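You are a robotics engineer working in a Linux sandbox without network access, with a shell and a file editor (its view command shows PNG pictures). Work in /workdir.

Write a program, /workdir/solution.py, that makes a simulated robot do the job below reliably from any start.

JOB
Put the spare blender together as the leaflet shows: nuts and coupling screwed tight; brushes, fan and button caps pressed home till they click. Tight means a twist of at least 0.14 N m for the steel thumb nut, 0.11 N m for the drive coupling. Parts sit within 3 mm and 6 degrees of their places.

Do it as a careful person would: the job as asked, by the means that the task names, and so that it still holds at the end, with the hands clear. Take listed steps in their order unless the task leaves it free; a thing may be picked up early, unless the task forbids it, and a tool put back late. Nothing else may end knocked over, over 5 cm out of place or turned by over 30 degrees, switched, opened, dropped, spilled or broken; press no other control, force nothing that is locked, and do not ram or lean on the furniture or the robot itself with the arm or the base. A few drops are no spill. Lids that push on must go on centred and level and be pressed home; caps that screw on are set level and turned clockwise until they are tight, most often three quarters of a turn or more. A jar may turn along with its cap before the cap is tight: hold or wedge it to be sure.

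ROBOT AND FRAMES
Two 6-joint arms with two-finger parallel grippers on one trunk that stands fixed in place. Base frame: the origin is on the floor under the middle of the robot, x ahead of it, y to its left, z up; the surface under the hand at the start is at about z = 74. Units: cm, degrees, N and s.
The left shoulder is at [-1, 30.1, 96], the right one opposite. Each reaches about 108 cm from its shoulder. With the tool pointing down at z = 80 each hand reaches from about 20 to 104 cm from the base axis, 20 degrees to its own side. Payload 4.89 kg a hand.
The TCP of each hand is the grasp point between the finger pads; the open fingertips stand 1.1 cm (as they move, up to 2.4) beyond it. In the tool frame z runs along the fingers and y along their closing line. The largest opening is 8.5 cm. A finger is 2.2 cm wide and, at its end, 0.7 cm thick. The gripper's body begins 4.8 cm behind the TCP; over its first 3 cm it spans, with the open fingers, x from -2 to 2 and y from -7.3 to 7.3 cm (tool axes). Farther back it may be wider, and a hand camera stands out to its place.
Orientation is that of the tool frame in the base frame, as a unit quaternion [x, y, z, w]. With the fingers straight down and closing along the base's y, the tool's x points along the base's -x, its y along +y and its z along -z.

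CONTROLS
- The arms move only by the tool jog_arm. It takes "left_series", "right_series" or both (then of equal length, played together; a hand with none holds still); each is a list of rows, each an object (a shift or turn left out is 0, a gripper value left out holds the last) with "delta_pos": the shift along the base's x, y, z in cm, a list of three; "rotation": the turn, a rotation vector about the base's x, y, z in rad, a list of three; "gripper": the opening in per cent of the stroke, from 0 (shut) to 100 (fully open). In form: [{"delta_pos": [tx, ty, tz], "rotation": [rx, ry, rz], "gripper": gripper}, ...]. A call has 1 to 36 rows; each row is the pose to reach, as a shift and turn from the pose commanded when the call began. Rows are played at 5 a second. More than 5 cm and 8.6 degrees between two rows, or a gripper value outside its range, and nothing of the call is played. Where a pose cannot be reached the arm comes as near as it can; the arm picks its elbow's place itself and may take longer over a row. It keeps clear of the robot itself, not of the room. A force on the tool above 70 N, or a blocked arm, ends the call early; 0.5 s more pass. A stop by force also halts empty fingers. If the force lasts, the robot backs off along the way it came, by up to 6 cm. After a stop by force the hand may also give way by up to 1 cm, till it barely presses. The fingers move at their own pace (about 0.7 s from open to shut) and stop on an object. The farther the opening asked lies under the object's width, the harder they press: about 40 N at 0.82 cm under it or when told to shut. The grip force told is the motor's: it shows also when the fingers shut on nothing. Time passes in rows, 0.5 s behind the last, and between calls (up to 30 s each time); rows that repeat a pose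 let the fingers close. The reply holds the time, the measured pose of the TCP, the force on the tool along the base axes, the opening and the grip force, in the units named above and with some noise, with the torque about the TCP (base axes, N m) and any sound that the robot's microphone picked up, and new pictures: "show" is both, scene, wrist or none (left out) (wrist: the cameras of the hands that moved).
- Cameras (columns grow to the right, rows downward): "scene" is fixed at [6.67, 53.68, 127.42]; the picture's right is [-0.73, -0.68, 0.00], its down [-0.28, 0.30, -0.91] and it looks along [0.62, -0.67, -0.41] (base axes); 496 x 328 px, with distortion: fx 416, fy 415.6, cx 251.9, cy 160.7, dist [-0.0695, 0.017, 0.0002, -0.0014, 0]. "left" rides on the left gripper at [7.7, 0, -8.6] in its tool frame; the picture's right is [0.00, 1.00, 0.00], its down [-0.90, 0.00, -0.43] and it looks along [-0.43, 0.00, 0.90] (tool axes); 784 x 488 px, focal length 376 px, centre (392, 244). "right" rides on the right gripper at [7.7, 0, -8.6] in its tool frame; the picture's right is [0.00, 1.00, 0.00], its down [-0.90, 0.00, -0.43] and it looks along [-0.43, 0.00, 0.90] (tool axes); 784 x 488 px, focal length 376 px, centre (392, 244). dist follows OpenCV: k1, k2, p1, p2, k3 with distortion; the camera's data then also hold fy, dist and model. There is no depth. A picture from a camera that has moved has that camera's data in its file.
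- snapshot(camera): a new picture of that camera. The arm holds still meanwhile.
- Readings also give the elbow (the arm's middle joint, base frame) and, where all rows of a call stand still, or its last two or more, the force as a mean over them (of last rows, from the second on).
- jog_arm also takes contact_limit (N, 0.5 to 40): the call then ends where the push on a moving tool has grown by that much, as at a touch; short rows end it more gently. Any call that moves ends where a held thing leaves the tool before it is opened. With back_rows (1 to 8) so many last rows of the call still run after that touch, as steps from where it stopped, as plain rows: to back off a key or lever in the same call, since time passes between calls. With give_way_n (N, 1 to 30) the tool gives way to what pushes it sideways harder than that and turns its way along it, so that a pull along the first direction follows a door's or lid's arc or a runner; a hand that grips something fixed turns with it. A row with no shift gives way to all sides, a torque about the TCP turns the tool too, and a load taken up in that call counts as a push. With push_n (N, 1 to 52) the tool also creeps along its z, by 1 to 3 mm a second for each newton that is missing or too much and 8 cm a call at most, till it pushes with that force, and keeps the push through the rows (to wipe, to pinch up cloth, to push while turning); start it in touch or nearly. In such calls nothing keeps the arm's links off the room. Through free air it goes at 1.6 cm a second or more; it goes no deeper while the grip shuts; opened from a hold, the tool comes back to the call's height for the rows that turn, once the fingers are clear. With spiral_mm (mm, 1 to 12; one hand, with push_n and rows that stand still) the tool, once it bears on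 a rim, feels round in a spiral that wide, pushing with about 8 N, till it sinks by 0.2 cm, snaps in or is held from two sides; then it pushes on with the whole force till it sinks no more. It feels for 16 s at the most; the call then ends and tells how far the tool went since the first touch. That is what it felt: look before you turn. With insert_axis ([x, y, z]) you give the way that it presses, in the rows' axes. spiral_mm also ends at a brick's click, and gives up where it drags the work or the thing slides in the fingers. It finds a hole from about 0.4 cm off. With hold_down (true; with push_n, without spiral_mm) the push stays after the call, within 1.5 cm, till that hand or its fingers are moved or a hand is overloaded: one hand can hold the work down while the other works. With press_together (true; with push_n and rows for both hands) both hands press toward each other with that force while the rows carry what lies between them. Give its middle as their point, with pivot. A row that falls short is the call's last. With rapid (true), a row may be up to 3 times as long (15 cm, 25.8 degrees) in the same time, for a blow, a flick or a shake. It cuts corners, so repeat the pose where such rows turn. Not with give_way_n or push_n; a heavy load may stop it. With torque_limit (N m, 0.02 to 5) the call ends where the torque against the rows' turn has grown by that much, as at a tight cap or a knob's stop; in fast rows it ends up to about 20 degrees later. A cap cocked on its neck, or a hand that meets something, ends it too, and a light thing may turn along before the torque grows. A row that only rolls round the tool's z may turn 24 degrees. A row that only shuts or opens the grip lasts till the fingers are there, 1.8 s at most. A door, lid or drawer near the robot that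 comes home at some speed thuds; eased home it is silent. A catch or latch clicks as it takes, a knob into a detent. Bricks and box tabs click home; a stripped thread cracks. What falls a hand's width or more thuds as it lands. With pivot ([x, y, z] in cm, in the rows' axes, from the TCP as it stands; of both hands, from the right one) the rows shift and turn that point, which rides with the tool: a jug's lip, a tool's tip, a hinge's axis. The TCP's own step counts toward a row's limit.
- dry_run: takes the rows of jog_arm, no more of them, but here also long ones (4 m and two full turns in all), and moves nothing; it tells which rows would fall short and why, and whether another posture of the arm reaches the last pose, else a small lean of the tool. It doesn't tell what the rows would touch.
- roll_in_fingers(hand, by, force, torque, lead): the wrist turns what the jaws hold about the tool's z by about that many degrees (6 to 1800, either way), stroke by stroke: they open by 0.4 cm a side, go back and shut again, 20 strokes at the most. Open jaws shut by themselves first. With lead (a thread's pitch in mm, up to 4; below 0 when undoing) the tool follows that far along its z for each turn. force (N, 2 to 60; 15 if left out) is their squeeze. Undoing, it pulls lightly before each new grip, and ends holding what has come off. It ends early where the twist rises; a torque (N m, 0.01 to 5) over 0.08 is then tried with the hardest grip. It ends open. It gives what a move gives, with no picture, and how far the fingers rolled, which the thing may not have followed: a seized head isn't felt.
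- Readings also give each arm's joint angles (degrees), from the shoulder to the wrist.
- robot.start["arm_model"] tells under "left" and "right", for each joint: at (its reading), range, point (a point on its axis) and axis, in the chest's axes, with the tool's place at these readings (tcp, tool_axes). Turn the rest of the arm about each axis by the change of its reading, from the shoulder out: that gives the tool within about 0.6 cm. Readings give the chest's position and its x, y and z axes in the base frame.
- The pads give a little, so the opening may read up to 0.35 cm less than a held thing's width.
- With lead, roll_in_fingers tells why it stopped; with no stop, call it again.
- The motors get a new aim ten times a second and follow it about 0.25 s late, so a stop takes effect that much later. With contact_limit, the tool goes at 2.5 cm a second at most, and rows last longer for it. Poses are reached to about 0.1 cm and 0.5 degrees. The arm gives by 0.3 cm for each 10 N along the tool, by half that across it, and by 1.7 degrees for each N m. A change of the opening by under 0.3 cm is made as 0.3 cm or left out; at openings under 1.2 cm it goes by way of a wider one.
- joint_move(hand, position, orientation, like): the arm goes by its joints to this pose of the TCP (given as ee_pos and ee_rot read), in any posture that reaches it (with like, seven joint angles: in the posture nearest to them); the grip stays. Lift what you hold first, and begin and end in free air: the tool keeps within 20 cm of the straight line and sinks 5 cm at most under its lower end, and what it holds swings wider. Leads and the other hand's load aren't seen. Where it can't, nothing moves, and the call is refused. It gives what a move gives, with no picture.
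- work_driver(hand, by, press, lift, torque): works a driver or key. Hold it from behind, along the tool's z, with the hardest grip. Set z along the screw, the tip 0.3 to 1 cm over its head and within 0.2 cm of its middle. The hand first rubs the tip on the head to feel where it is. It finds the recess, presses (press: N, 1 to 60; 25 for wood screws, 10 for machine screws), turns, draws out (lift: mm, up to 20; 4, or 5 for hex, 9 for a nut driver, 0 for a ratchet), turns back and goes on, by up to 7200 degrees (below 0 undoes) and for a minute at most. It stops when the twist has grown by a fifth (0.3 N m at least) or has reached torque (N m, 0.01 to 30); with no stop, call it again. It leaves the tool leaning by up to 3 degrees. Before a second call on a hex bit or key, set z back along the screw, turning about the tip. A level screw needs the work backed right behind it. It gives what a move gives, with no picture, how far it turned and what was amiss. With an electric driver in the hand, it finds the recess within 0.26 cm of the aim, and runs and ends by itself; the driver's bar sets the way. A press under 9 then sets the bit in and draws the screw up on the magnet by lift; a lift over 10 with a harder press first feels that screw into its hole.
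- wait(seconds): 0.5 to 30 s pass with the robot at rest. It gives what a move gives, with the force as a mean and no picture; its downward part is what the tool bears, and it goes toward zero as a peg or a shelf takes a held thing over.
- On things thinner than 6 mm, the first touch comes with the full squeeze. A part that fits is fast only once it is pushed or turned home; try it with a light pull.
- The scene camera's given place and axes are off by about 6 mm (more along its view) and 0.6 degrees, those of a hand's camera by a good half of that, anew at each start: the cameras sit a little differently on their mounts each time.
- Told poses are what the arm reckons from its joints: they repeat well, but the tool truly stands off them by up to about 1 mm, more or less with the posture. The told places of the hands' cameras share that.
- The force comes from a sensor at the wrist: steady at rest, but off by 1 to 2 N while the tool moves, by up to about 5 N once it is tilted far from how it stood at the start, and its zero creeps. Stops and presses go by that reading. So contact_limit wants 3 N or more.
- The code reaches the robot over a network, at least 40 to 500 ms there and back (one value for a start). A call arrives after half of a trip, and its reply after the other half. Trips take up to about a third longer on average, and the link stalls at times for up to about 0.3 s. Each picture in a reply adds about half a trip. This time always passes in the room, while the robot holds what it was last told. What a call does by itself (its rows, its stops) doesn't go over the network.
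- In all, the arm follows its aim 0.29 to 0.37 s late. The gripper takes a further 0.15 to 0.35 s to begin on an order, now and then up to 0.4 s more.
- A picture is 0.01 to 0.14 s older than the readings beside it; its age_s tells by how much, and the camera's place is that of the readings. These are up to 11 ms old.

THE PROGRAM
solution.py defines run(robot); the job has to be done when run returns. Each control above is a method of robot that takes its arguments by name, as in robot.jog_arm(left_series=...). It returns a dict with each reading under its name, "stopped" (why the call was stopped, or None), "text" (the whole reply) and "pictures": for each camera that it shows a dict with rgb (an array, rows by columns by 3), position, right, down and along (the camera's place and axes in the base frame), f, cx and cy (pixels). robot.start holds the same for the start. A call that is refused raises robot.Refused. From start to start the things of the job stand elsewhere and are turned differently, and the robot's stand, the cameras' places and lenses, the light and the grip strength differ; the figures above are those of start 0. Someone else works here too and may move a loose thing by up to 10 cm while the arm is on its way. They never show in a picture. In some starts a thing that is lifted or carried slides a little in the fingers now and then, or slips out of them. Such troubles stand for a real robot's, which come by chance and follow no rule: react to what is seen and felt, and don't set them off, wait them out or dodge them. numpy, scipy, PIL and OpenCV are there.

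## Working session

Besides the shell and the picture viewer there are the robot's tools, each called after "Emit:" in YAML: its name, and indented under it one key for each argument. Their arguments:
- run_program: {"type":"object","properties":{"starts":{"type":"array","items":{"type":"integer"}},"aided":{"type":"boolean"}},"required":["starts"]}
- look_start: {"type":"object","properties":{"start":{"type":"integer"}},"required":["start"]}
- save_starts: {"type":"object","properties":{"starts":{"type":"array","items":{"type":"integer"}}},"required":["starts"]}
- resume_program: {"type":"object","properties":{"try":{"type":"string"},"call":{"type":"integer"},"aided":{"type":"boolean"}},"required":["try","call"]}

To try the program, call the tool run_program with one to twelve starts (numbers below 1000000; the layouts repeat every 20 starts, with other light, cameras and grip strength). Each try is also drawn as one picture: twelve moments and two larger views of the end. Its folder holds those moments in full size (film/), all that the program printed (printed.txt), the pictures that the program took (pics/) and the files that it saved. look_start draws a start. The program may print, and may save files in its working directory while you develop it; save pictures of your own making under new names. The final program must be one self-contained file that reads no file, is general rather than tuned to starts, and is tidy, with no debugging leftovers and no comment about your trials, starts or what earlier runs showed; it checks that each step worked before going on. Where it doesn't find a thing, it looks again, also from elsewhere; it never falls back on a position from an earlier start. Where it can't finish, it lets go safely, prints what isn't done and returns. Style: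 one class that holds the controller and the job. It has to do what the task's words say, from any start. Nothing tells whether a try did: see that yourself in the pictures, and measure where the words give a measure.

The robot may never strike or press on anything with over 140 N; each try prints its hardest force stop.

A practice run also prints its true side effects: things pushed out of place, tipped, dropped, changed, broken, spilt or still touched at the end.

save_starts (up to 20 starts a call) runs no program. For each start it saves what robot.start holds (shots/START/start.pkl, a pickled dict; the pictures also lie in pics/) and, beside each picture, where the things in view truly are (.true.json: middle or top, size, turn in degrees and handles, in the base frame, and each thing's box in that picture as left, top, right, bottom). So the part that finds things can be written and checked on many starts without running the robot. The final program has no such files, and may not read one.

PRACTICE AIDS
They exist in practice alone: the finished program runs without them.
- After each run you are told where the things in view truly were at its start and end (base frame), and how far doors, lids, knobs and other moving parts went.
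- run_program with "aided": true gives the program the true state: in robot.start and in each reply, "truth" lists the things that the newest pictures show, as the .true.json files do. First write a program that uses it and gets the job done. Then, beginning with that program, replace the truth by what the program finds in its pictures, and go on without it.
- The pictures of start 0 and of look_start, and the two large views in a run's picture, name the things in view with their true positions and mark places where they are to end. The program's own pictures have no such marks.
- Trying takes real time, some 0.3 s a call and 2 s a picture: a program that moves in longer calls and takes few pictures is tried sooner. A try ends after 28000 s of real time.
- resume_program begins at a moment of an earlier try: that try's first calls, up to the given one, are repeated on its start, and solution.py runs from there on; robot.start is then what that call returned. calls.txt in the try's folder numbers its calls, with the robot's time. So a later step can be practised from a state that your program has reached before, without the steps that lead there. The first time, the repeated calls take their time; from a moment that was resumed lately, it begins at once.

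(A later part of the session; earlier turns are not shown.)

Emit:
run_program:
  starts: [0,1,2,3,4,5,6,7,8,9]
  aided: true

```text
start 0: the program ran to its end; ended at 30 s after 25 calls; force stops 0; side effects: none; picture: runs/008_start0/film.png
truly, at the start (base frame, cm): rubber mount middle [52.2, 6.1, 74.7], turned 128.0 degrees; rubber mount middle [60.0, -18.1, 74.7], turned -147.0 degrees; rubber mount middle [91.3, -19.2, 74.7], turned -19.0 degrees; rubber mount middle [82.5, -3.2, 74.7], turned -116.0 degrees; blender motor middle [84.3, -40.6, 79.2], turned -168.0 degrees; circuit board middle [89.3, -12.0, 77.0], turned -90.0 degrees; capacitor middle [78.7, -6.6, 75.6], turned 156.0 degrees; blender housing middle [86.8, 10.0, 78.6], turned -99.0 degrees; blender deck middle [89.7, -54.8, 75.1], turned -85.0 degrees; shaft seal middle [59.3, -6.1, 74.4], turned 162.0 degrees; carbon brush middle [52.4, -18.1, 74.7], turned -53.0 degrees; carbon brush middle [55.0, -10.7, 74.7], turned -79.0 degrees; cooling fan middle [88.4, -26.6, 74.7], turned -127.0 degrees; steel thumb nut middle [74.9, -51.2, 75.0], turned 3.0 degrees; steel thumb nut middle [83.4, -11.5, 75.0], turned -159.0 degrees; drive coupling middle [51.4, -43.6, 75.0], turned 12.0 degrees
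truly, at the end (base frame, cm): rubber mount middle [52.2, 6.1, 74.7], turned 128.0 degrees; rubber mount middle [60.0, -18.1, 74.7], turned -147.0 degrees; rubber mount middle [91.3, -19.2, 74.7], turned -19.0 degrees; rubber mount middle [82.5, -3.2, 74.7], turned -116.0 degrees; blender motor middle [84.3, -40.6, 79.2], turned -168.0 degrees; circuit board middle [89.3, -12.0, 77.0], turned -90.0 degrees; capacitor middle [78.7, -6.6, 75.6], turned 156.0 degrees; blender housing middle [86.8, 10.0, 78.6], turned -99.0 degrees; blender deck middle [89.7, -54.8, 75.1], turned -85.0 degrees; shaft seal middle [59.3, -6.1, 74.4], turned 162.0 degrees; carbon brush middle [52.4, -18.1, 74.7], turned -53.0 degrees; carbon brush middle [55.0, -10.7, 74.7], turned -79.0 degrees; cooling fan middle [88.4, -26.6, 74.7], turned -127.0 degrees; steel thumb nut middle [74.9, -51.2, 75.0], turned 3.0 degrees; steel thumb nut middle [83.4, -11.5, 75.0], turned -159.0 degrees; drive coupling middle [51.4, -43.6, 75.0], turned 12.0 degrees
/workdir/runs/008_start0

start 1: the program ran to its end; ended at 32 s after 25 calls; force stops 0; side effects: none; picture: runs/008_start1/film.png
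truly, at the start (base frame, cm): rubber mount middle [48.2, -1.4, 74.7], turned 164.0 degrees; rubber mount middle [78.5, -14.4, 74.7], turned 56.0 degrees; rubber mount middle [54.5, 2.9, 74.7], turned -176.0 degrees; rubber mount middle [68.1, 16.7, 74.7], turned 54.0 degrees; blender motor middle [47.1, -22.5, 79.2], turned -53.0 degrees; circuit board middle [77.9, -6.9, 77.0], turned -63.0 degrees; capacitor middle [62.3, -7.2, 75.6], turned -107.0 degrees; blender housing middle [86.8, 10.3, 78.6], turned -70.0 degrees; blender deck middle [75.6, -38.1, 75.1], turned -89.0 degrees; shaft seal middle [50.4, -10.5, 74.4], turned 63.0 degrees; carbon brush middle [47.6, 2.8, 74.7], turned -83.0 degrees; carbon brush middle [61.9, -33.1, 74.7], turned 34.0 degrees; cooling fan middle [81.0, -23.8, 74.7], turned -110.0 degrees; steel thumb nut middle [55.0, -51.9, 75.0], turned 111.0 degrees; steel thumb nut middle [67.8, -27.5, 75.0], turned 176.0 degrees; drive coupling middle [50.0, -52.8, 75.0], turned 159.0 degrees
truly, at the end (base frame, cm): rubber mount middle [48.2, -1.4, 74.7], turned 164.0 degrees; rubber mount middle [78.5, -14.4, 74.7], turned 56.0 degrees; rubber mount middle [54.5, 2.9, 74.7], turned -176.0 degrees; rubber mount middle [68.1, 16.7, 74.7], turned 54.0 degrees; blender motor middle [47.1, -22.5, 79.2], turned -53.0 degrees; circuit board middle [77.9, -6.9, 77.0], turned -63.0 degrees; capacitor middle [62.3, -7.2, 75.6], turned -107.0 degrees; blender housing middle [86.8, 10.3, 78.6], turned -70.0 degrees; blender deck middle [75.6, -38.1, 75.1], turned -89.0 degrees; shaft seal middle [50.4, -10.5, 74.4], turned 63.0 degrees; carbon brush middle [47.6, 2.8, 74.7], turned -83.0 degrees; carbon brush middle [61.9, -33.1, 74.7],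 turned 34.0 degrees; cooling fan middle [81.0, -23.8, 74.7], turned -110.0 degrees; steel thumb nut middle [55.0, -51.9, 75.0], turned 111.0 degrees; steel thumb nut middle [67.8, -27.5, 75.0], turned 176.0 degrees; drive coupling middle [50.0, -52.8, 75.0], turned 159.0 degrees
/workdir/runs/008_start1

start 2: the program ran to its end; ended at 28 s after 25 calls; force stops 0; side effects: none; picture: runs/008_start2/film.png
truly, at the start (base frame, cm): rubber mount middle [51.6, 9.9, 74.7], turned -118.0 degrees; rubber mount middle [50.0, -3.9, 74.7], turned 8.0 degrees; rubber mount middle [55.6, 12.0, 74.7], turned 82.0 degrees; rubber mount middle [77.1, -3.1, 74.7], turned -4.0 degrees; blender motor middle [53.8, -32.2, 79.1], turned 91.0 degrees; circuit board middle [73.4, -9.8, 77.0], turned -78.0 degrees; capacitor middle [67.2, -6.2, 75.6], turned 162.0 degrees; blender housing middle [71.2, 8.6, 78.6], turned 178.0 degrees; blender deck middle [73.3, -44.3, 75.1], turned 75.0 degrees; shaft seal middle [41.8, -1.5, 74.4], turned 65.0 degrees; carbon brush middle [50.8, 1.6, 74.7], turned 69.0 degrees; carbon brush middle [51.1, 15.6, 74.7], turned -107.0 degrees; cooling fan middle [76.0, -23.8, 74.7], turned -8.0 degrees; steel thumb nut middle [61.6, -31.9, 75.0], turned -147.0 degrees; steel thumb nut middle [44.7, -42.5, 75.0], turned -94.0 degrees; drive coupling middle [43.7, -21.5, 75.0], turned -64.0 degrees
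truly, at the end (base frame, cm): rubber mount middle [51.6, 9.9, 74.7], turned -118.0 degrees; rubber mount middle [50.0, -3.9, 74.7], turned 8.0 degrees; rubber mount middle [55.6, 12.0, 74.7], turned 82.0 degrees; rubber mount middle [77.1, -3.1, 74.7], turned -4.0 degrees; blender motor middle [53.8, -32.2, 79.1], turned 91.0 degrees; circuit board middle [73.4, -9.8, 77.0], turned -78.0 degrees; capacitor middle [67.2, -6.2, 75.6], turned 162.0 degrees; blender housing middle [71.2, 8.6, 78.6], turned 178.0 degrees; blender deck middle [73.3, -44.3, 75.1], turned 75.0 degrees; shaft seal middle [41.8, -1.5, 74.4], turned 65.0 degrees; carbon brush middle [50.8, 1.6, 74.7], turned 69.0 degrees; carbon brush middle [51.1, 15.6, 74.7], turned -107.0 degrees; cooling fan middle [76.0, -23.8, 74.7], turned -8.0 degrees; steel thumb nut middle [61.6, -31.9, 75.0], turned -147.0 degrees; steel thumb nut middle [44.7, -42.5, 75.0], turned -94.0 degrees; drive coupling middle [43.7, -21.5, 75.0], turned -64.0 degrees
/workdir/runs/008_start2

start 3: the program ran to its end; ended at 30 s after 25 calls; force stops 0; side effects: none; picture: runs/008_start3/film.png
truly, at the start (base frame, cm): rubber mount middle [48.6, -17.6, 74.7], turned 161.0 degrees; rubber mount middle [72.6, -6.0, 74.7], turned -129.0 degrees; rubber mount middle [43.0, 7.6, 74.7], turned 161.0 degrees; rubber mount middle [69.7, -28.4, 74.7], turned 112.0 degrees; blender motor middle [80.6, -28.6, 79.2], turned -104.0 degrees; circuit board middle [77.2, -7.0, 77.0], turned -97.0 degrees; capacitor middle [49.5, 13.5, 75.6], turned 134.0 degrees; blender housing middle [75.5, 14.8, 78.6], turned -87.0 degrees; blender deck middle [78.8, -47.3, 75.1], turned -96.0 degrees; shaft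 seal middle [62.4, 10.9, 74.4], turned 72.0 degrees; carbon brush middle [75.6, 0.9, 74.7], turned 53.0 degrees; carbon brush middle [61.1, 6.0, 74.7], turned 96.0 degrees; cooling fan middle [79.8, -16.9, 74.7], turned -132.0 degrees; steel thumb nut middle [59.8, -34.9, 75.0], turned 37.0 degrees; steel thumb nut middle [57.9, -41.8, 75.0], turned 157.0 degrees; drive coupling middle [50.3, -36.1, 75.0], turned -105.0 degrees
truly, at the end (base frame, cm): rubber mount middle [48.6, -17.6, 74.7], turned 161.0 degrees; rubber mount middle [72.6, -6.0, 74.7], turned -129.0 degrees; rubber mount middle [43.0, 7.6, 74.7], turned 161.0 degrees; rubber mount middle [69.7, -28.4, 74.7], turned 112.0 degrees; blender motor middle [80.6, -28.6, 79.2], turned -104.0 degrees; circuit board middle [77.2, -7.0, 77.0], turned -97.0 degrees; capacitor middle [49.5, 13.5, 75.6], turned 134.0 degrees; blender housing middle [75.5, 14.8, 78.6], turned -87.0 degrees; blender deck middle [78.8, -47.3, 75.1], turned -96.0 degrees; shaft seal middle [62.4, 10.9, 74.4], turned 72.0 degrees; carbon brush middle [75.6, 0.9, 74.7], turned 53.0 degrees; carbon brush middle [61.1, 6.0, 74.7], turned 96.0 degrees; cooling fan middle [79.8, -16.9, 74.7], turned -132.0 degrees; steel thumb nut middle [59.8, -34.9, 75.0], turned 37.0 degrees; steel thumb nut middle [57.9, -41.8, 75.0], turned 157.0 degrees; drive coupling middle [50.3, -36.1, 75.0], turned -105.0 degrees
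/workdir/runs/008_start3

start 4: the program ran to its end; ended at 27 s after 25 calls; force stops 0; side effects: none; picture: runs/008_start4/film.png
truly, at the start (base frame, cm): rubber mount middle [60.6, 1.8, 74.7], turned 82.0 degrees; rubber mount middle [57.4, 13.8, 74.7], turned -38.0 degrees; rubber mount middle [59.5, 10.0, 74.7], turned -124.0 degrees; rubber mount middle [37.6, -7.3, 74.7], turned 100.0 degrees; blender motor middle [75.0, -35.8, 79.1], turned -164.0 degrees; circuit board middle [74.8, -17.3, 77.0], turned -96.0 degrees; capacitor middle [63.9, -4.5, 75.6], turned 137.0 degrees; blender housing middle [72.5, 7.0, 78.6], turned -90.0 degrees; blender deck middle [76.9, -51.7, 75.1], turned -89.0 degrees; shaft seal middle [55.3, 7.1, 74.4], turned 8.0 degrees; carbon brush middle [46.9, -21.0, 74.7], turned -135.0 degrees; carbon brush middle [61.0, -34.2, 74.7], turned 171.0 degrees; cooling fan middle [44.8, -12.2, 74.7], turned -61.0 degrees; steel thumb nut middle [52.6, -38.6, 75.0], turned 93.0 degrees; steel thumb nut middle [41.1, -29.0, 75.0], turned -82.0 degrees; drive coupling middle [66.3, -37.4, 75.0], turned 177.0 degrees
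truly, at the end (base frame, cm): rubber mount middle [60.6, 1.8, 74.7], turned 82.0 degrees; rubber mount middle [57.4, 13.8, 74.7], turned -38.0 degrees; rubber mount middle [59.5, 10.0, 74.7], turned -124.0 degrees; rubber mount middle [37.6, -7.3, 74.7], turned 100.0 degrees; blender motor middle [75.0, -35.8, 79.1], turned -164.0 degrees; circuit board middle [74.8, -17.3, 77.0], turned -96.0 degrees; capacitor middle [63.9, -4.5, 75.6], turned 137.0 degrees; blender housing middle [72.5, 7.0, 78.6], turned -90.0 degrees; blender deck middle [76.9, -51.7, 75.1], turned -89.0 degrees; shaft seal middle [55.3, 7.1, 74.4], turned 8.0 degrees; carbon brush middle [46.9, -21.0, 74.7], turned -135.0 degrees; carbon brush middle [61.0, -34.2, 74.7], turned 171.0 degrees; cooling fan middle [44.8, -12.2, 74.7], turned -61.0 degrees; steel thumb nut middle [52.6, -38.6, 75.0], turned 93.0 degrees; steel thumb nut middle [41.1, -29.0, 75.0], turned -82.0 degrees; drive coupling middle [66.3, -37.4, 75.0], turned 177.0 degrees
/workdir/runs/008_start4

start 5: the program ran to its end; ended at 28 s after 25 calls; force stops 0; side effects: none; picture: runs/008_start5/film.png
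truly, at the start (base frame, cm): rubber mount middle [44.3, 1.9, 74.7], turned 134.0 degrees; rubber mount middle [47.9, -11.8, 74.7], turned -134.0 degrees; rubber mount middle [44.2, -16.5, 74.7], turned 91.0 degrees; rubber mount middle [43.9, 9.8, 74.7], turned 38.0 degrees; blender motor middle [74.1, -37.0, 79.2], turned -48.0 degrees; circuit board middle [74.6, -22.6, 77.0], turned -117.0 degrees; capacitor middle [54.2, 12.6, 75.6], turned -25.0 degrees; blender housing middle [77.7, 8.9, 78.6], turned -105.0 degrees; blender deck middle [71.9, -52.1, 75.1], turned -92.0 degrees; shaft seal middle [51.6, -1.1, 74.4], turned -40.0 degrees; carbon brush middle [56.1, -34.9, 74.7], turned -86.0 degrees; carbon brush middle [57.0, 5.3, 74.7], turned -10.0 degrees; cooling fan middle [64.9, -8.8, 74.7], turned -88.0 degrees; steel thumb nut middle [53.8, -57.7, 75.0], turned 105.0 degrees; steel thumb nut middle [47.6, -34.7, 75.0], turned -80.0 degrees; drive coupling middle [63.6, -32.9, 75.0], turned -75.0 degrees
truly, at the end (base frame, cm): rubber mount middle [44.3, 1.9, 74.7], turned 134.0 degrees; rubber mount middle [47.9, -11.8, 74.7], turned -134.0 degrees; rubber mount middle [44.2, -16.5, 74.7], turned 91.0 degrees; rubber mount middle [43.9, 9.8, 74.7], turned 38.0 degrees; blender motor middle [74.1, -37.0, 79.2], turned -48.0 degrees; circuit board middle [74.6, -22.6, 77.0], turned -117.0 degrees; capacitor middle [54.2, 12.6, 75.6], turned -25.0 degrees; blender housing middle [77.7, 8.9, 78.6], turned -105.0 degrees; blender deck middle [71.9, -52.1, 75.1], turned -92.0 degrees; shaft seal middle [51.6, -1.1, 74.4], turned -40.0 degrees; carbon brush middle [56.1, -34.9, 74.7], turned -86.0 degrees; carbon brush middle [57.0, 5.3, 74.7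], turned -10.0 degrees; cooling fan middle [64.9, -8.8, 74.7], turned -88.0 degrees; steel thumb nut middle [53.8, -57.7, 75.0], turned 105.0 degrees; steel thumb nut middle [47.6, -34.7, 75.0], turned -80.0 degrees; drive coupling middle [63.6, -32.9, 75.0], turned -75.0 degrees
/workdir/runs/008_start5

start 6: the program ran to its end; ended at 39 s after 25 calls; force stops 0; side effects: none; picture: runs/008_start6/film.png
truly, at the start (base frame, cm): rubber mount middle [64.4, 4.9, 74.7], turned 100.0 degrees; rubber mount middle [37.0, 3.0, 74.7], turned 119.0 degrees; rubber mount middle [41.6, -18.9, 74.7], turned 73.0 degrees; rubber mount middle [65.1, 1.2, 74.7], turned 23.0 degrees; blender motor middle [69.9, -36.5, 79.2], turned -65.0 degrees; circuit board middle [74.7, -11.6, 77.0], turned -86.0 degrees; capacitor middle [56.0, 6.2, 75.6], turned -39.0 degrees; blender housing middle [81.6, 10.2, 78.6], turned 107.0 degrees; blender deck middle [71.6, -51.6, 75.1], turned -89.0 degrees; shaft seal middle [59.0, 13.5, 74.4], turned -73.0 degrees; carbon brush middle [52.0, -9.7, 74.7], turned 63.0 degrees; carbon brush middle [68.4, -8.9, 74.7], turned 114.0 degrees; cooling fan middle [76.5, -21.2, 74.7], turned -92.0 degrees; steel thumb nut middle [63.5, -5.9, 75.0], turned -18.0 degrees; steel thumb nut middle [73.2, -27.8, 75.0], turned -46.0 degrees; drive coupling middle [57.5, -53.3, 75.0], turned -140.0 degrees
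truly, at the end (base frame, cm): rubber mount middle [64.4, 4.9, 74.7], turned 100.0 degrees; rubber mount middle [37.0, 3.0, 74.7], turned 119.0 degrees; rubber mount middle [41.6, -18.9, 74.7], turned 73.0 degrees; rubber mount middle [65.1, 1.2, 74.7], turned 23.0 degrees; blender motor middle [69.9, -36.5, 79.2], turned -65.0 degrees; circuit board middle [74.7, -11.6, 77.0], turned -86.0 degrees; capacitor middle [56.0, 6.2, 75.6], turned -39.0 degrees; blender housing middle [81.6, 10.2, 78.6], turned 107.0 degrees; blender deck middle [71.6, -51.6, 75.1], turned -89.0 degrees; shaft seal middle [59.0, 13.5, 74.4], turned -73.0 degrees; carbon brush middle [52.0, -9.7, 74.7], turned 63.0 degrees; carbon brush middle [68.4, -8.9, 74.7], turned 114.0 degrees; cooling fan middle [76.5, -21.2, 74.7], turned -92.0 degrees; steel thumb nut middle [63.5, -5.9, 75.0], turned -18.0 degrees; steel thumb nut middle [73.2, -27.8, 75.0], turned -46.0 degrees; drive coupling middle [57.5, -53.3, 75.0], turned -140.0 degrees
/workdir/runs/008_start6

start 7: the program ran to its end; ended at 28 s after 25 calls; force stops 0; side effects: none; picture: runs/008_start7/film.png
truly, at the start (base frame, cm): rubber mount middle [70.9, 5.1, 74.7], turned 152.0 degrees; rubber mount middle [58.7, 23.9, 74.7], turned -178.0 degrees; rubber mount middle [44.4, 7.4, 74.7], turned -26.0 degrees; rubber mount middle [69.9, -1.2, 74.7], turned 58.0 degrees; blender motor middle [79.5, -22.2, 79.1], turned -161.0 degrees; circuit board middle [80.3, -5.0, 77.0], turned -78.0 degrees; capacitor middle [62.9, 11.3, 75.6], turned 30.0 degrees; blender housing middle [76.1, 15.0, 78.6], turned -91.0 degrees; blender deck middle [76.9, -48.7, 75.1], turned -89.0 degrees; shaft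 seal middle [51.7, -6.8, 74.4], turned -152.0 degrees; carbon brush middle [58.4, 2.5, 74.7], turned 25.0 degrees; carbon brush middle [74.5, -6.6, 74.7], turned 52.0 degrees; cooling fan middle [47.9, -22.8, 74.7], turned 159.0 degrees; steel thumb nut middle [48.3, -32.7, 75.0], turned 60.0 degrees; steel thumb nut middle [59.0, -39.4, 75.0], turned 12.0 degrees; drive coupling middle [58.0, -53.3, 75.0], turned 49.0 degrees
truly, at the end (base frame, cm): rubber mount middle [70.9, 5.1, 74.7], turned 152.0 degrees; rubber mount middle [58.7, 23.9, 74.7], turned -178.0 degrees; rubber mount middle [44.4, 7.4, 74.7], turned -26.0 degrees; rubber mount middle [69.9, -1.2, 74.7], turned 58.0 degrees; blender motor middle [79.5, -22.2, 79.1], turned -161.0 degrees; circuit board middle [80.3, -5.0, 77.0], turned -78.0 degrees; capacitor middle [62.9, 11.3, 75.6], turned 30.0 degrees; blender housing middle [76.1, 15.0, 78.6], turned -91.0 degrees; blender deck middle [76.9, -48.7, 75.1], turned -89.0 degrees; shaft seal middle [51.7, -6.8, 74.4], turned -152.0 degrees; carbon brush middle [58.4, 2.5, 74.7], turned 25.0 degrees; carbon brush middle [74.5, -6.6, 74.7], turned 52.0 degrees; steel thumb nut middle [59.0, -39.4, 75.0], turned 12.0 degrees; drive coupling middle [58.0, -53.3, 75.0], turned 49.0 degrees; blue button cap middle [73.2, -34.8, 74.6], turned -22.0 degrees; yellow button cap middle [68.0, -33.8, 74.6], turned -84.0 degrees
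/workdir/runs/008_start7

start 8: the program ran to its end; ended at 32 s after 25 calls; force stops 0; side effects: none; picture: runs/008_start8/film.png
truly, at the start (base frame, cm): rubber mount middle [57.3, -13.1, 74.7], turned -143.0 degrees; rubber mount middle [82.4, -17.6, 74.7], turned 33.0 degrees; rubber mount middle [52.5, -6.7, 74.7], turned 133.0 degrees; rubber mount middle [80.3, -28.5, 74.7], turned 120.0 degrees; blender motor middle [66.6, -37.8, 79.1], turned -23.0 degrees; circuit board middle [84.2, -10.0, 77.0], turned -98.0 degrees; capacitor middle [78.1, -3.0, 75.6], turned -108.0 degrees; blender housing middle [84.8, 9.4, 78.6], turned 113.0 degrees; blender deck middle [82.5, -51.0, 75.1], turned -90.0 degrees; shaft seal middle [66.1, 13.4, 74.4], turned 70.0 degrees; carbon brush middle [57.3, -29.7, 74.7], turned 165.0 degrees; carbon brush middle [63.7, -11.8, 74.7], turned -122.0 degrees; cooling fan middle [86.7, -26.0, 74.7], turned -16.0 degrees; steel thumb nut middle [68.6, -56.2, 75.0], turned -6.0 degrees; steel thumb nut middle [58.7, -47.4, 75.0], turned -113.0 degrees; drive coupling middle [49.9, -21.4, 75.0], turned 72.0 degrees
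truly, at the end (base frame, cm): rubber mount middle [57.3, -13.1, 74.7], turned -143.0 degrees; rubber mount middle [82.4, -17.6, 74.7], turned 33.0 degrees; rubber mount middle [52.5, -6.7, 74.7], turned 133.0 degrees; rubber mount middle [80.3, -28.5, 74.7], turned 120.0 degrees; blender motor middle [66.6, -37.8, 79.1], turned -23.0 degrees; circuit board middle [84.2, -10.0, 77.0], turned -98.0 degrees; capacitor middle [78.1, -3.0, 75.6], turned -108.0 degrees; blender housing middle [84.8, 9.4, 78.6], turned 113.0 degrees; blender deck middle [82.5, -51.0, 75.1], turned -90.0 degrees; shaft seal middle [66.1, 13.4, 74.4], turned 70.0 degrees; carbon brush middle [57.3, -29.7, 74.7], turned 165.0 degrees; carbon brush middle [63.7, -11.8, 74.7], turned -122.0 degrees; cooling fan middle [86.7, -26.0, 74.7], turned -16.0 degrees; steel thumb nut middle [68.6, -56.2, 75.0], turned -6.0 degrees; steel thumb nut middle [58.7, -47.4, 75.0], turned -113.0 degrees; drive coupling middle [49.9, -21.4, 75.0], turned 72.0 degrees
/workdir/runs/008_start8

start 9: the program ran to its end; ended at 37 s after 25 calls; force stops 0; side effects: none; picture: runs/008_start9/film.png
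truly, at the start (base frame, cm): rubber mount middle [58.2, -25.3, 74.7], turned 138.0 degrees; rubber mount middle [78.2, -15.0, 74.7], turned 4.0 degrees; rubber mount middle [52.7, 0.7, 74.7], turned 60.0 degrees; rubber mount middle [59.1, 2.5, 74.7], turned -126.0 degrees; blender motor middle [89.1, -41.6, 79.1], turned -86.0 degrees; circuit board middle [90.8, -11.5, 77.0], turned -95.0 degrees; capacitor middle [57.3, -29.5, 75.6], turned 169.0 degrees; blender housing middle [81.6, 4.7, 78.6], turned -108.0 degrees; blender deck middle [88.4, -57.7, 75.1], turned -90.0 degrees; shaft seal middle [86.0, -22.6, 74.4], turned 100.0 degrees; carbon brush middle [85.5, -15.5, 74.7], turned 151.0 degrees; carbon brush middle [82.8, -9.9, 74.7], turned 26.0 degrees; cooling fan middle [53.6, -18.9, 74.7], turned -73.0 degrees; steel thumb nut middle [81.5, -40.6, 75.0], turned -57.0 degrees; steel thumb nut middle [63.8, -38.4, 75.0], turned -174.0 degrees; drive coupling middle [68.7, -38.4, 75.0], turned 64.0 degrees
truly, at the end (base frame, cm): rubber mount middle [78.2, -15.0, 74.7], turned 4.0 degrees; rubber mount middle [52.7, 0.7, 74.7], turned 60.0 degrees; rubber mount middle [59.1, 2.5, 74.7], turned -126.0 degrees; blender motor middle [89.1, -41.6, 79.1], turned -86.0 degrees; circuit board middle [90.8, -11.5, 77.0], turned -95.0 degrees; blender housing middle [81.6, 4.7, 78.6], turned -108.0 degrees; blender deck middle [88.4, -57.7, 75.1], turned -90.0 degrees; shaft seal middle [86.0, -22.6, 74.4], turned 100.0 degrees; carbon brush middle [85.5, -15.5, 74.7], turned 151.0 degrees; carbon brush middle [82.8, -9.9, 74.7], turned 26.0 degrees; cooling fan middle [53.6, -18.9, 74.7], turned -73.0 degrees; steel thumb nut middle [81.5, -40.6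, 75.0], turned -57.0 degrees; drive coupling middle [68.7, -38.4, 75.0], turned 64.0 degrees; blue button cap middle [90.6, -32.9, 74.6], turned -110.0 degrees; yellow button cap middle [72.0, -56.0, 74.6], turned 23.0 degrees; red button cap middle [56.7, -62.4, 74.6], turned -31.0 degrees
/workdir/runs/008_start9
```

```bash
cd /workdir && ls data && tail -5 solution.py
```

```text
sv_0.pkl
sv_1.pkl
sv_2.pkl
sv_3.pkl
sv_4.pkl
sv_5.pkl
sv_6.pkl
sv_7.pkl
sv_8.pkl
sv_9.pkl
    for y,xs in ((-35,(84,71,57,43)),(-12,(43,57,71,81))):
        for x in xs:
            j.glide('right',pointing((x,y,101)),rest=1); keep(j.call('snapshot',camera='right'),'right')
    pickle.dump(out,open('/workdir/data/sv_%s.pkl'%os.getcwd().split('start')[-1],'wb'))
    print(os.getcwd())
```

Emit:
run_program:
  starts: [10,11,12,13,14,15,16,17,18,19]
  aided: true

```text
start 10: the program ran to its end; ended at 28 s after 25 calls; force stops 0; side effects: none; picture: runs/009_start10/film.png
truly, at the start (base frame, cm): rubber mount middle [53.5, -5.1, 74.7], turned 26.0 degrees; rubber mount middle [70.9, 0.0, 74.7], turned 125.0 degrees; rubber mount middle [53.2, 16.9, 74.7], turned -155.0 degrees; rubber mount middle [51.1, 10.4, 74.7], turned -179.0 degrees; blender motor middle [78.8, -32.1, 79.1], turned 145.0 degrees; circuit board middle [78.5, -16.7, 77.0], turned -83.0 degrees; capacitor middle [42.6, 0.2, 75.6], turned 91.0 degrees; blender housing middle [72.3, 16.2, 78.6], turned -91.0 degrees; blender deck middle [83.3, -47.8, 75.1], turned -94.0 degrees; shaft seal middle [60.1, 9.8, 74.4], turned 149.0 degrees; carbon brush middle [80.5, -7.4, 74.7], turned -141.0 degrees; carbon brush middle [51.1, -16.6, 74.7], turned -71.0 degrees; cooling fan middle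 [68.1, -32.6, 74.7], turned -159.0 degrees; steel thumb nut middle [41.0, -44.2, 75.0], turned -84.0 degrees; steel thumb nut middle [66.2, -42.3, 75.0], turned 83.0 degrees; drive coupling middle [54.7, -35.2, 75.0], turned 176.0 degrees
truly, at the end (base frame, cm): rubber mount middle [53.5, -5.1, 74.7], turned 26.0 degrees; rubber mount middle [70.9, 0.0, 74.7], turned 125.0 degrees; rubber mount middle [53.2, 16.9, 74.7], turned -155.0 degrees; rubber mount middle [51.1, 10.4, 74.7], turned -179.0 degrees; blender motor middle [78.8, -32.1, 79.1], turned 145.0 degrees; circuit board middle [78.5, -16.7, 77.0], turned -83.0 degrees; capacitor middle [42.6, 0.2, 75.6], turned 91.0 degrees; blender housing middle [72.3, 16.2, 78.6], turned -91.0 degrees; blender deck middle [83.3, -47.8, 75.1], turned -94.0 degrees; shaft seal middle [60.1, 9.8, 74.4], turned 149.0 degrees; carbon brush middle [80.5, -7.4, 74.7], turned -141.0 degrees; carbon brush middle [51.1, -16.6, 74.7], turned -71.0 degrees; cooling fan middle [68.1, -32.6, 74.7], turned -159.0 degrees; steel thumb nut middle [41.0, -44.2, 75.0], turned -84.0 degrees; steel thumb nut middle [66.2, -42.3, 75.0], turned 83.0 degrees; drive coupling middle [54.7, -35.2, 75.0], turned 176.0 degrees
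/workdir/runs/009_start10

start 11: the program ran to its end; ended at 28 s after 25 calls; force stops 0; side effects: none; picture: runs/009_start11/film.png
truly, at the start (base frame, cm): rubber mount middle [41.9, -1.5, 74.7], turned 113.0 degrees; rubber mount middle [68.6, -0.9, 74.7], turned 92.0 degrees; rubber mount middle [43.7, 6.1, 74.7], turned -1.0 degrees; rubber mount middle [52.4, 18.1, 74.7], turned 149.0 degrees; blender motor middle [70.1, -36.8, 79.1], turned -100.0 degrees; circuit board middle [73.9, -14.4, 77.0], turned -83.0 degrees; capacitor middle [67.5, -6.2, 75.6], turned -73.0 degrees; blender housing middle [78.2, 10.8, 78.6], turned -2.0 degrees; blender deck middle [72.5, -51.0, 75.1], turned -90.0 degrees; shaft seal middle [57.9, 7.6, 74.4], turned -126.0 degrees; carbon brush middle [37.1, -7.9, 74.7], turned -51.0 degrees; carbon brush middle [53.0, -11.0, 74.7], turned -117.0 degrees; cooling fan middle [72.5, -27.3, 74.7], turned -78.0 degrees; steel thumb nut middle [47.0, -10.6, 75.0], turned 35.0 degrees; steel thumb nut middle [44.7, -17.7, 75.0], turned -152.0 degrees; drive coupling middle [46.4, -28.2, 75.0], turned -27.0 degrees
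truly, at the end (base frame, cm): rubber mount middle [41.9, -1.5, 74.7], turned 113.0 degrees; rubber mount middle [68.6, -0.9, 74.7], turned 92.0 degrees; rubber mount middle [43.7, 6.1, 74.7], turned -1.0 degrees; rubber mount middle [52.4, 18.1, 74.7], turned 149.0 degrees; blender motor middle [70.1, -36.8, 79.1], turned -100.0 degrees; circuit board middle [73.9, -14.4, 77.0], turned -83.0 degrees; capacitor middle [67.5, -6.2, 75.6], turned -73.0 degrees; blender housing middle [78.2, 10.8, 78.6], turned -2.0 degrees; blender deck middle [72.5, -51.0, 75.1], turned -90.0 degrees; shaft seal middle [57.9, 7.6, 74.4], turned -126.0 degrees; carbon brush middle [37.1, -7.9, 74.7], turned -51.0 degrees; carbon brush middle [53.0, -11.0, 74.7], turned -117.0 degrees; cooling fan middle [72.5, -27.3, 74.7], turned -78.0 degrees; steel thumb nut middle [47.0, -10.6, 75.0], turned 35.0 degrees; steel thumb nut middle [44.7, -17.7, 75.0], turned -152.0 degrees; drive coupling middle [46.4, -28.2, 75.0], turned -27.0 degrees
/workdir/runs/009_start11

start 12: the program ran to its end; ended at 36 s after 25 calls; force stops 0; side effects: none; picture: runs/009_start12/film.png
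truly, at the start (base frame, cm): rubber mount middle [55.9, 20.2, 74.7], turned 73.0 degrees; rubber mount middle [48.1, -15.0, 74.7], turned 38.0 degrees; rubber mount middle [74.9, -7.7, 74.7], turned 105.0 degrees; rubber mount middle [76.6, -2.3, 74.7], turned -155.0 degrees; blender motor middle [78.3, -31.2, 79.2], turned 118.0 degrees; circuit board middle [79.0, -9.4, 77.0], turned -88.0 degrees; capacitor middle [53.5, -2.7, 75.6], turned 131.0 degrees; blender housing middle [76.4, 10.0, 78.6], turned -102.0 degrees; blender deck middle [77.5, -46.0, 75.1], turned -90.0 degrees; shaft seal middle [50.0, 21.8, 74.4], turned 138.0 degrees; carbon brush middle [58.0, 12.5, 74.7], turned -16.0 degrees; carbon brush middle [63.1, 16.1, 74.7], turned -7.0 degrees; cooling fan middle [80.0, -18.8, 74.7], turned -88.0 degrees; steel thumb nut middle [40.3, -31.1, 75.0], turned 102.0 degrees; steel thumb nut middle [62.6, -51.6, 75.0], turned -27.0 degrees; drive coupling middle [56.5, -29.3, 75.0], turned -25.0 degrees
truly, at the end (base frame, cm): rubber mount middle [55.9, 20.2, 74.7], turned 73.0 degrees; rubber mount middle [48.1, -15.0, 74.7], turned 38.0 degrees; rubber mount middle [74.9, -7.7, 74.7], turned 105.0 degrees; rubber mount middle [76.6, -2.3, 74.7], turned -155.0 degrees; blender motor middle [78.3, -31.2, 79.2], turned 118.0 degrees; circuit board middle [79.0, -9.4, 77.0], turned -88.0 degrees; capacitor middle [53.5, -2.7, 75.6], turned 131.0 degrees; blender housing middle [76.4, 10.0, 78.6], turned -102.0 degrees; blender deck middle [77.5, -46.0, 75.1], turned -90.0 degrees; shaft seal middle [50.0, 21.8, 74.4], turned 138.0 degrees; carbon brush middle [58.0, 12.5, 74.7], turned -16.0 degrees; carbon brush middle [63.1, 16.1, 74.7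], turned -7.0 degrees; cooling fan middle [80.0, -18.8, 74.7], turned -88.0 degrees; steel thumb nut middle [40.3, -31.1, 75.0], turned 102.0 degrees; steel thumb nut middle [62.6, -51.6, 75.0], turned -27.0 degrees; drive coupling middle [56.5, -29.3, 75.0], turned -25.0 degrees
/workdir/runs/009_start12

start 13: the program ran to its end; ended at 28 s after 25 calls; force stops 0; side effects: none; picture: runs/009_start13/film.png
truly, at the start (base frame, cm): rubber mount middle [49.0, -7.9, 74.7], turned -134.0 degrees; rubber mount middle [63.3, -1.8, 74.7], turned 72.0 degrees; rubber mount middle [78.5, -7.1, 74.7], turned -37.0 degrees; rubber mount middle [76.7, -0.9, 74.7], turned -107.0 degrees; blender motor middle [84.0, -30.9, 79.2], turned 8.0 degrees; circuit board middle [83.8, -6.0, 77.0], turned -80.0 degrees; capacitor middle [71.8, 10.3, 75.6], turned 159.0 degrees; blender housing middle [85.2, 15.4, 78.6], turned -97.0 degrees; blender deck middle [79.0, -44.8, 75.1], turned -84.0 degrees; shaft seal middle [72.5, 19.0, 74.4], turned 66.0 degrees; carbon brush middle [54.0, -6.3, 74.7], turned 125.0 degrees; carbon brush middle [80.9, 1.5, 74.7], turned 135.0 degrees; cooling fan middle [83.2, -19.7, 74.7], turned -75.0 degrees; steel thumb nut middle [61.3, -29.0, 75.0], turned -129.0 degrees; steel thumb nut middle [61.0, -51.1, 75.0], turned -132.0 degrees; drive coupling middle [52.9, -30.0, 75.0], turned -95.0 degrees
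truly, at the end (base frame, cm): rubber mount middle [49.0, -7.9, 74.7], turned -134.0 degrees; rubber mount middle [63.3, -1.8, 74.7], turned 72.0 degrees; rubber mount middle [78.5, -7.1, 74.7], turned -37.0 degrees; rubber mount middle [76.7, -0.9, 74.7], turned -107.0 degrees; blender motor middle [84.0, -30.9, 79.2], turned 8.0 degrees; circuit board middle [83.8, -6.0, 77.0], turned -80.0 degrees; capacitor middle [71.8, 10.3, 75.6], turned 159.0 degrees; blender housing middle [85.2, 15.4, 78.6], turned -97.0 degrees; blender deck middle [79.0, -44.8, 75.1], turned -84.0 degrees; shaft seal middle [72.5, 19.0, 74.4], turned 66.0 degrees; carbon brush middle [54.0, -6.3, 74.7], turned 125.0 degrees; carbon brush middle [80.9, 1.5, 74.7], turned 135.0 degrees; cooling fan middle [83.2, -19.7, 74.7], turned -75.0 degrees; steel thumb nut middle [61.3, -29.0, 75.0], turned -129.0 degrees; steel thumb nut middle [61.0, -51.1, 75.0], turned -132.0 degrees; drive coupling middle [52.9, -30.0, 75.0], turned -95.0 degrees
/workdir/runs/009_start13

start 14: the program ran to its end; ended at 32 s after 25 calls; force stops 0; side effects: none; picture: runs/009_start14/film.png
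truly, at the start (base frame, cm): rubber mount middle [56.1, 11.3, 74.7], turned -105.0 degrees; rubber mount middle [34.2, -22.0, 74.7], turned 157.0 degrees; rubber mount middle [40.0, -13.2, 74.7], turned -12.0 degrees; rubber mount middle [59.9, 9.4, 74.7], turned 93.0 degrees; blender motor middle [50.8, -37.8, 79.1], turned 92.0 degrees; circuit board middle [76.3, -14.4, 77.0], turned -79.0 degrees; capacitor middle [73.4, 17.0, 75.6], turned 124.0 degrees; blender housing middle [71.8, 4.4, 78.6], turned 11.0 degrees; blender deck middle [70.5, -53.5, 75.1], turned 90.0 degrees; shaft seal middle [58.0, 4.7, 74.4], turned -77.0 degrees; carbon brush middle [45.9, -0.7, 74.7], turned 77.0 degrees; carbon brush middle [53.8, -6.7, 74.7], turned -53.0 degrees; cooling fan middle [61.0, -37.0, 74.7], turned -30.0 degrees; steel thumb nut middle [71.1, -17.2, 75.0], turned 92.0 degrees; steel thumb nut middle [55.8, -51.1, 75.0], turned 147.0 degrees; drive coupling middle [75.6, -33.1, 75.0], turned 5.0 degrees
truly, at the end (base frame, cm): rubber mount middle [56.1, 11.3, 74.7], turned -105.0 degrees; rubber mount middle [34.2, -22.0, 74.7], turned 157.0 degrees; rubber mount middle [40.0, -13.2, 74.7], turned -12.0 degrees; rubber mount middle [59.9, 9.4, 74.7], turned 93.0 degrees; blender motor middle [50.8, -37.8, 79.1], turned 92.0 degrees; circuit board middle [76.3, -14.4, 77.0], turned -79.0 degrees; capacitor middle [73.4, 17.0, 75.6], turned 124.0 degrees; blender housing middle [71.8, 4.4, 78.6], turned 11.0 degrees; blender deck middle [70.5, -53.5, 75.1], turned 90.0 degrees; shaft seal middle [58.0, 4.7, 74.4], turned -77.0 degrees; carbon brush middle [45.9, -0.7, 74.7], turned 77.0 degrees; carbon brush middle [53.8, -6.7, 74.7], turned -53.0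 degrees; cooling fan middle [61.0, -37.0, 74.7], turned -30.0 degrees; steel thumb nut middle [71.1, -17.2, 75.0], turned 92.0 degrees; drive coupling middle [75.6, -33.1, 75.0], turned 5.0 degrees; green button cap middle [50.7, -48.8, 74.6], turned 122.0 degrees
/workdir/runs/009_start14

start 15: the program ran to its end; ended at 28 s after 25 calls; force stops 0; side effects: none; picture: runs/009_start15/film.png
truly, at the start (base frame, cm): rubber mount middle [64.4, 12.0, 74.7], turned -100.0 degrees; rubber mount middle [60.4, 12.3, 74.7], turned -76.0 degrees; rubber mount middle [51.5, -13.4, 74.7], turned -3.0 degrees; rubber mount middle [47.2, 14.7, 74.7], turned 10.0 degrees; blender motor middle [55.6, -31.1, 79.2], turned -122.0 degrees; circuit board middle [82.7, -10.0, 77.0], turned -80.0 degrees; capacitor middle [75.3, -7.7, 75.6], turned 33.0 degrees; blender housing middle [76.9, 16.4, 78.6], turned -82.0 degrees; blender deck middle [76.2, -48.8, 75.1], turned 8.0 degrees; shaft seal middle [51.9, -0.5, 74.4], turned -58.0 degrees; carbon brush middle [43.0, 9.8, 74.7], turned -50.0 degrees; carbon brush middle [63.4, -30.9, 74.7], turned -100.0 degrees; cooling fan middle [71.2, -33.3, 74.7], turned -49.0 degrees; steel thumb nut middle [82.7, -35.2, 75.0], turned 153.0 degrees; steel thumb nut middle [79.6, -29.1, 75.0], turned -70.0 degrees; drive coupling middle [78.3, -22.9, 75.0], turned -23.0 degrees
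truly, at the end (base frame, cm): rubber mount middle [64.4, 12.0, 74.7], turned -100.0 degrees; rubber mount middle [60.4, 12.3, 74.7], turned -76.0 degrees; rubber mount middle [51.5, -13.4, 74.7], turned -3.0 degrees; rubber mount middle [47.2, 14.7, 74.7], turned 10.0 degrees; blender motor middle [55.6, -31.1, 79.2], turned -122.0 degrees; circuit board middle [82.7, -10.0, 77.0], turned -80.0 degrees; capacitor middle [75.3, -7.7, 75.6], turned 33.0 degrees; blender housing middle [76.9, 16.4, 78.6], turned -82.0 degrees; blender deck middle [76.2, -48.8, 75.1], turned 8.0 degrees; shaft seal middle [51.9, -0.5, 74.4], turned -58.0 degrees; carbon brush middle [43.0, 9.8, 74.7], turned -50.0 degrees; carbon brush middle [63.4, -30.9, 74.7], turned -100.0 degrees; cooling fan middle [71.2, -33.3, 74.7], turned -49.0 degrees; steel thumb nut middle [82.7, -35.2, 75.0], turned 153.0 degrees; steel thumb nut middle [79.6, -29.1, 75.0], turned -70.0 degrees; drive coupling middle [78.3, -22.9, 75.0], turned -23.0 degrees
/workdir/runs/009_start15

start 16: the program ran to its end; ended at 32 s after 25 calls; force stops 0; side effects: none; picture: runs/009_start16/film.png
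truly, at the start (base frame, cm): rubber mount middle [75.3, -8.7, 74.7], turned -169.0 degrees; rubber mount middle [50.7, -12.0, 74.7], turned -1.0 degrees; rubber mount middle [77.8, 4.0, 74.7], turned 54.0 degrees; rubber mount middle [55.4, 0.5, 74.7], turned 59.0 degrees; blender motor middle [76.1, -35.4, 79.2], turned -49.0 degrees; circuit board middle [78.5, -16.9, 77.0], turned -92.0 degrees; capacitor middle [54.1, -5.2, 75.6], turned 106.0 degrees; blender housing middle [79.0, 15.3, 78.6], turned -86.0 degrees; blender deck middle [83.2, -50.6, 75.1], turned 90.0 degrees; shaft seal middle [56.3, 14.6, 74.4], turned -161.0 degrees; carbon brush middle [45.7, -15.1, 74.7], turned 144.0 degrees; carbon brush middle [79.6, -1.3, 74.7], turned 61.0 degrees; cooling fan middle [63.7, -41.0, 74.7], turned 3.0 degrees; steel thumb nut middle [50.7, -38.5, 75.0], turned -119.0 degrees; steel thumb nut middle [63.2, -27.6, 75.0], turned -175.0 degrees; drive coupling middle [50.6, -48.9, 75.0], turned -10.0 degrees
truly, at the end (base frame, cm): rubber mount middle [75.3, -8.7, 74.7], turned -169.0 degrees; rubber mount middle [50.7, -12.0, 74.7], turned -1.0 degrees; rubber mount middle [77.8, 4.0, 74.7], turned 54.0 degrees; rubber mount middle [55.4, 0.5, 74.7], turned 59.0 degrees; blender motor middle [76.1, -35.4, 79.2], turned -49.0 degrees; circuit board middle [78.5, -16.9, 77.0], turned -92.0 degrees; capacitor middle [54.1, -5.2, 75.6], turned 106.0 degrees; blender housing middle [79.0, 15.3, 78.6], turned -86.0 degrees; blender deck middle [83.2, -50.6, 75.1], turned 90.0 degrees; shaft seal middle [56.3, 14.6, 74.4], turned -161.0 degrees; carbon brush middle [45.7, -15.1, 74.7], turned 144.0 degrees; carbon brush middle [79.6, -1.3, 74.7], turned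 61.0 degrees; cooling fan middle [63.7, -41.0, 74.7], turned 3.0 degrees; steel thumb nut middle [50.7, -38.5, 75.0], turned -119.0 degrees; steel thumb nut middle [63.2, -27.6, 75.0], turned -175.0 degrees; drive coupling middle [50.6, -48.9, 75.0], turned -10.0 degrees
/workdir/runs/009_start16

start 17: the program ran to its end; ended at 33 s after 25 calls; force stops 0; side effects: none; picture: runs/009_start17/film.png
truly, at the start (base frame, cm): rubber mount middle [79.6, -5.5, 74.7], turned -4.0 degrees; rubber mount middle [69.7, 23.4, 74.7], turned 148.0 degrees; rubber mount middle [66.7, -2.2, 74.7], turned -37.0 degrees; rubber mount middle [58.0, -35.3, 74.7], turned 79.0 degrees; blender motor middle [89.7, -19.8, 79.1], turned 36.0 degrees; circuit board middle [82.4, 2.8, 77.0], turned -95.0 degrees; capacitor middle [63.3, 9.7, 75.6], turned 51.0 degrees; blender housing middle [98.2, 16.5, 78.6], turned 82.0 degrees; blender deck middle [84.9, -46.5, 75.1], turned -88.0 degrees; shaft seal middle [60.5, 19.2, 74.4], turned 172.0 degrees; carbon brush middle [92.0, -9.8, 74.7], turned 170.0 degrees; carbon brush middle [68.7, 3.2, 74.7], turned -64.0 degrees; cooling fan middle [80.4, -32.8, 74.7], turned -116.0 degrees; steel thumb nut middle [53.7, -18.0, 75.0], turned 72.0 degrees; steel thumb nut middle [69.9, -43.7, 75.0], turned -88.0 degrees; drive coupling middle [65.1, -45.3, 75.0], turned 89.0 degrees
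truly, at the end (base frame, cm): rubber mount middle [79.6, -5.5, 74.7], turned -4.0 degrees; rubber mount middle [69.7, 23.4, 74.7], turned 148.0 degrees; rubber mount middle [66.7, -2.2, 74.7], turned -37.0 degrees; rubber mount middle [58.0, -35.3, 74.7], turned 79.0 degrees; blender motor middle [89.7, -19.8, 79.1], turned 36.0 degrees; circuit board middle [82.4, 2.8, 77.0], turned -95.0 degrees; capacitor middle [63.3, 9.7, 75.6], turned 51.0 degrees; blender housing middle [98.2, 16.5, 78.6], turned 82.0 degrees; blender deck middle [84.9, -46.5, 75.1], turned -88.0 degrees; shaft seal middle [60.5, 19.2, 74.4], turned 172.0 degrees; carbon brush middle [92.0, -9.8, 74.7], turned 170.0 degrees; carbon brush middle [68.7, 3.2, 74.7], turned -64.0 degrees; cooling fan middle [80.4, -32.8, 74.7], turned -116.0 degrees; steel thumb nut middle [53.7, -18.0, 75.0], turned 72.0 degrees; steel thumb nut middle [69.9, -43.7, 75.0], turned -88.0 degrees; drive coupling middle [65.1, -45.3, 75.0], turned 89.0 degrees
/workdir/runs/009_start17

start 18: the program ran to its end; ended at 35 s after 25 calls; force stops 0; side effects: none; picture: runs/009_start18/film.png
truly, at the start (base frame, cm): rubber mount middle [54.5, -1.3, 74.7], turned -52.0 degrees; rubber mount middle [45.7, 0.9, 74.7], turned -123.0 degrees; rubber mount middle [47.4, -14.4, 74.7], turned 180.0 degrees; rubber mount middle [69.0, -6.4, 74.7], turned 147.0 degrees; blender motor middle [72.1, -31.3, 79.1], turned 80.0 degrees; circuit board middle [78.8, -5.9, 77.0], turned -94.0 degrees; capacitor middle [73.6, -6.8, 75.6], turned -59.0 degrees; blender housing middle [81.1, 15.3, 78.6], turned 106.0 degrees; blender deck middle [82.1, -49.4, 75.1], turned -81.0 degrees; shaft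 seal middle [71.0, 2.8, 74.4], turned 163.0 degrees; carbon brush middle [83.6, 3.3, 74.7], turned -113.0 degrees; carbon brush middle [39.4, -8.4, 74.7], turned -176.0 degrees; cooling fan middle [80.0, -15.2, 74.7], turned -111.0 degrees; steel thumb nut middle [55.8, -46.7, 75.0], turned -154.0 degrees; steel thumb nut middle [78.7, -22.9, 75.0], turned -130.0 degrees; drive coupling middle [46.4, -21.9, 75.0], turned 133.0 degrees
truly, at the end (base frame, cm): rubber mount middle [54.5, -1.3, 74.7], turned -52.0 degrees; rubber mount middle [45.7, 0.9, 74.7], turned -123.0 degrees; rubber mount middle [47.4, -14.4, 74.7], turned 180.0 degrees; rubber mount middle [69.0, -6.4, 74.7], turned 147.0 degrees; blender motor middle [72.1, -31.3, 79.1], turned 80.0 degrees; circuit board middle [78.8, -5.9, 77.0], turned -94.0 degrees; capacitor middle [73.6, -6.8, 75.6], turned -59.0 degrees; blender housing middle [81.1, 15.3, 78.6], turned 106.0 degrees; blender deck middle [82.1, -49.4, 75.1], turned -81.0 degrees; shaft seal middle [71.0, 2.8, 74.4], turned 163.0 degrees; carbon brush middle [83.6, 3.3, 74.7], turned -113.0 degrees; carbon brush middle [39.4, -8.4, 74.7], turned -176.0 degrees; cooling fan middle [80.0, -15.2, 74.7], turned -111.0 degrees; steel thumb nut middle [55.8, -46.7, 75.0], turned -154.0 degrees; steel thumb nut middle [78.7, -22.9, 75.0], turned -130.0 degrees; drive coupling middle [46.4, -21.9, 75.0], turned 133.0 degrees
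/workdir/runs/009_start18

start 19: the program ran to its end; ended at 32 s after 25 calls; force stops 0; side effects: none; picture: runs/009_start19/film.png
truly, at the start (base frame, cm): rubber mount middle [49.6, 5.1, 74.7], turned -169.0 degrees; rubber mount middle [51.3, 14.7, 74.7], turned -178.0 degrees; rubber mount middle [53.9, -1.8, 74.7], turned 144.0 degrees; rubber mount middle [60.0, -38.1, 74.7], turned -40.0 degrees; blender motor middle [78.1, -25.6, 79.1], turned 92.0 degrees; circuit board middle [78.1, -8.5, 77.0], turned -109.0 degrees; capacitor middle [56.0, 17.2, 75.6], turned -156.0 degrees; blender housing middle [80.3, 14.9, 78.6], turned -94.0 degrees; blender deck middle [76.0, -46.4, 75.1], turned -79.0 degrees; shaft seal middle [56.0, -7.2, 74.4], turned -85.0 degrees; carbon brush middle [60.8, 12.6, 74.7], turned 131.0 degrees; carbon brush middle [51.1, -17.7, 74.7], turned 96.0 degrees; cooling fan middle [76.7, 2.8, 74.7], turned -179.0 degrees; steel thumb nut middle [45.9, -23.5, 75.0], turned -55.0 degrees; steel thumb nut middle [54.9, -27.9, 75.0], turned -118.0 degrees; drive coupling middle [55.0, -43.6, 75.0], turned 118.0 degrees
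truly, at the end (base frame, cm): rubber mount middle [49.6, 5.1, 74.7], turned -169.0 degrees; rubber mount middle [51.3, 14.7, 74.7], turned -178.0 degrees; rubber mount middle [53.9, -1.8, 74.7], turned 144.0 degrees; rubber mount middle [60.0, -38.1, 74.7], turned -40.0 degrees; blender motor middle [78.1, -25.6, 79.1], turned 92.0 degrees; circuit board middle [78.1, -8.5, 77.0], turned -109.0 degrees; capacitor middle [56.0, 17.2, 75.6], turned -156.0 degrees; blender housing middle [80.3, 14.9, 78.6], turned -94.0 degrees; blender deck middle [76.0, -46.4, 75.1], turned -79.0 degrees; shaft seal middle [56.0, -7.2, 74.4], turned -85.0 degrees; carbon brush middle [60.8, 12.6, 74.7], turned 131.0 degrees; carbon brush middle [51.1, -17.7, 74.7], turned 96.0 degrees; cooling fan middle [76.7, 2.8, 74.7], turned -179.0 degrees; steel thumb nut middle [45.9, -23.5, 75.0], turned -55.0 degrees; steel thumb nut middle [54.9, -27.9, 75.0], turned -118.0 degrees; drive coupling middle [55.0, -43.6, 75.0], turned 118.0 degrees
/workdir/runs/009_start19
```

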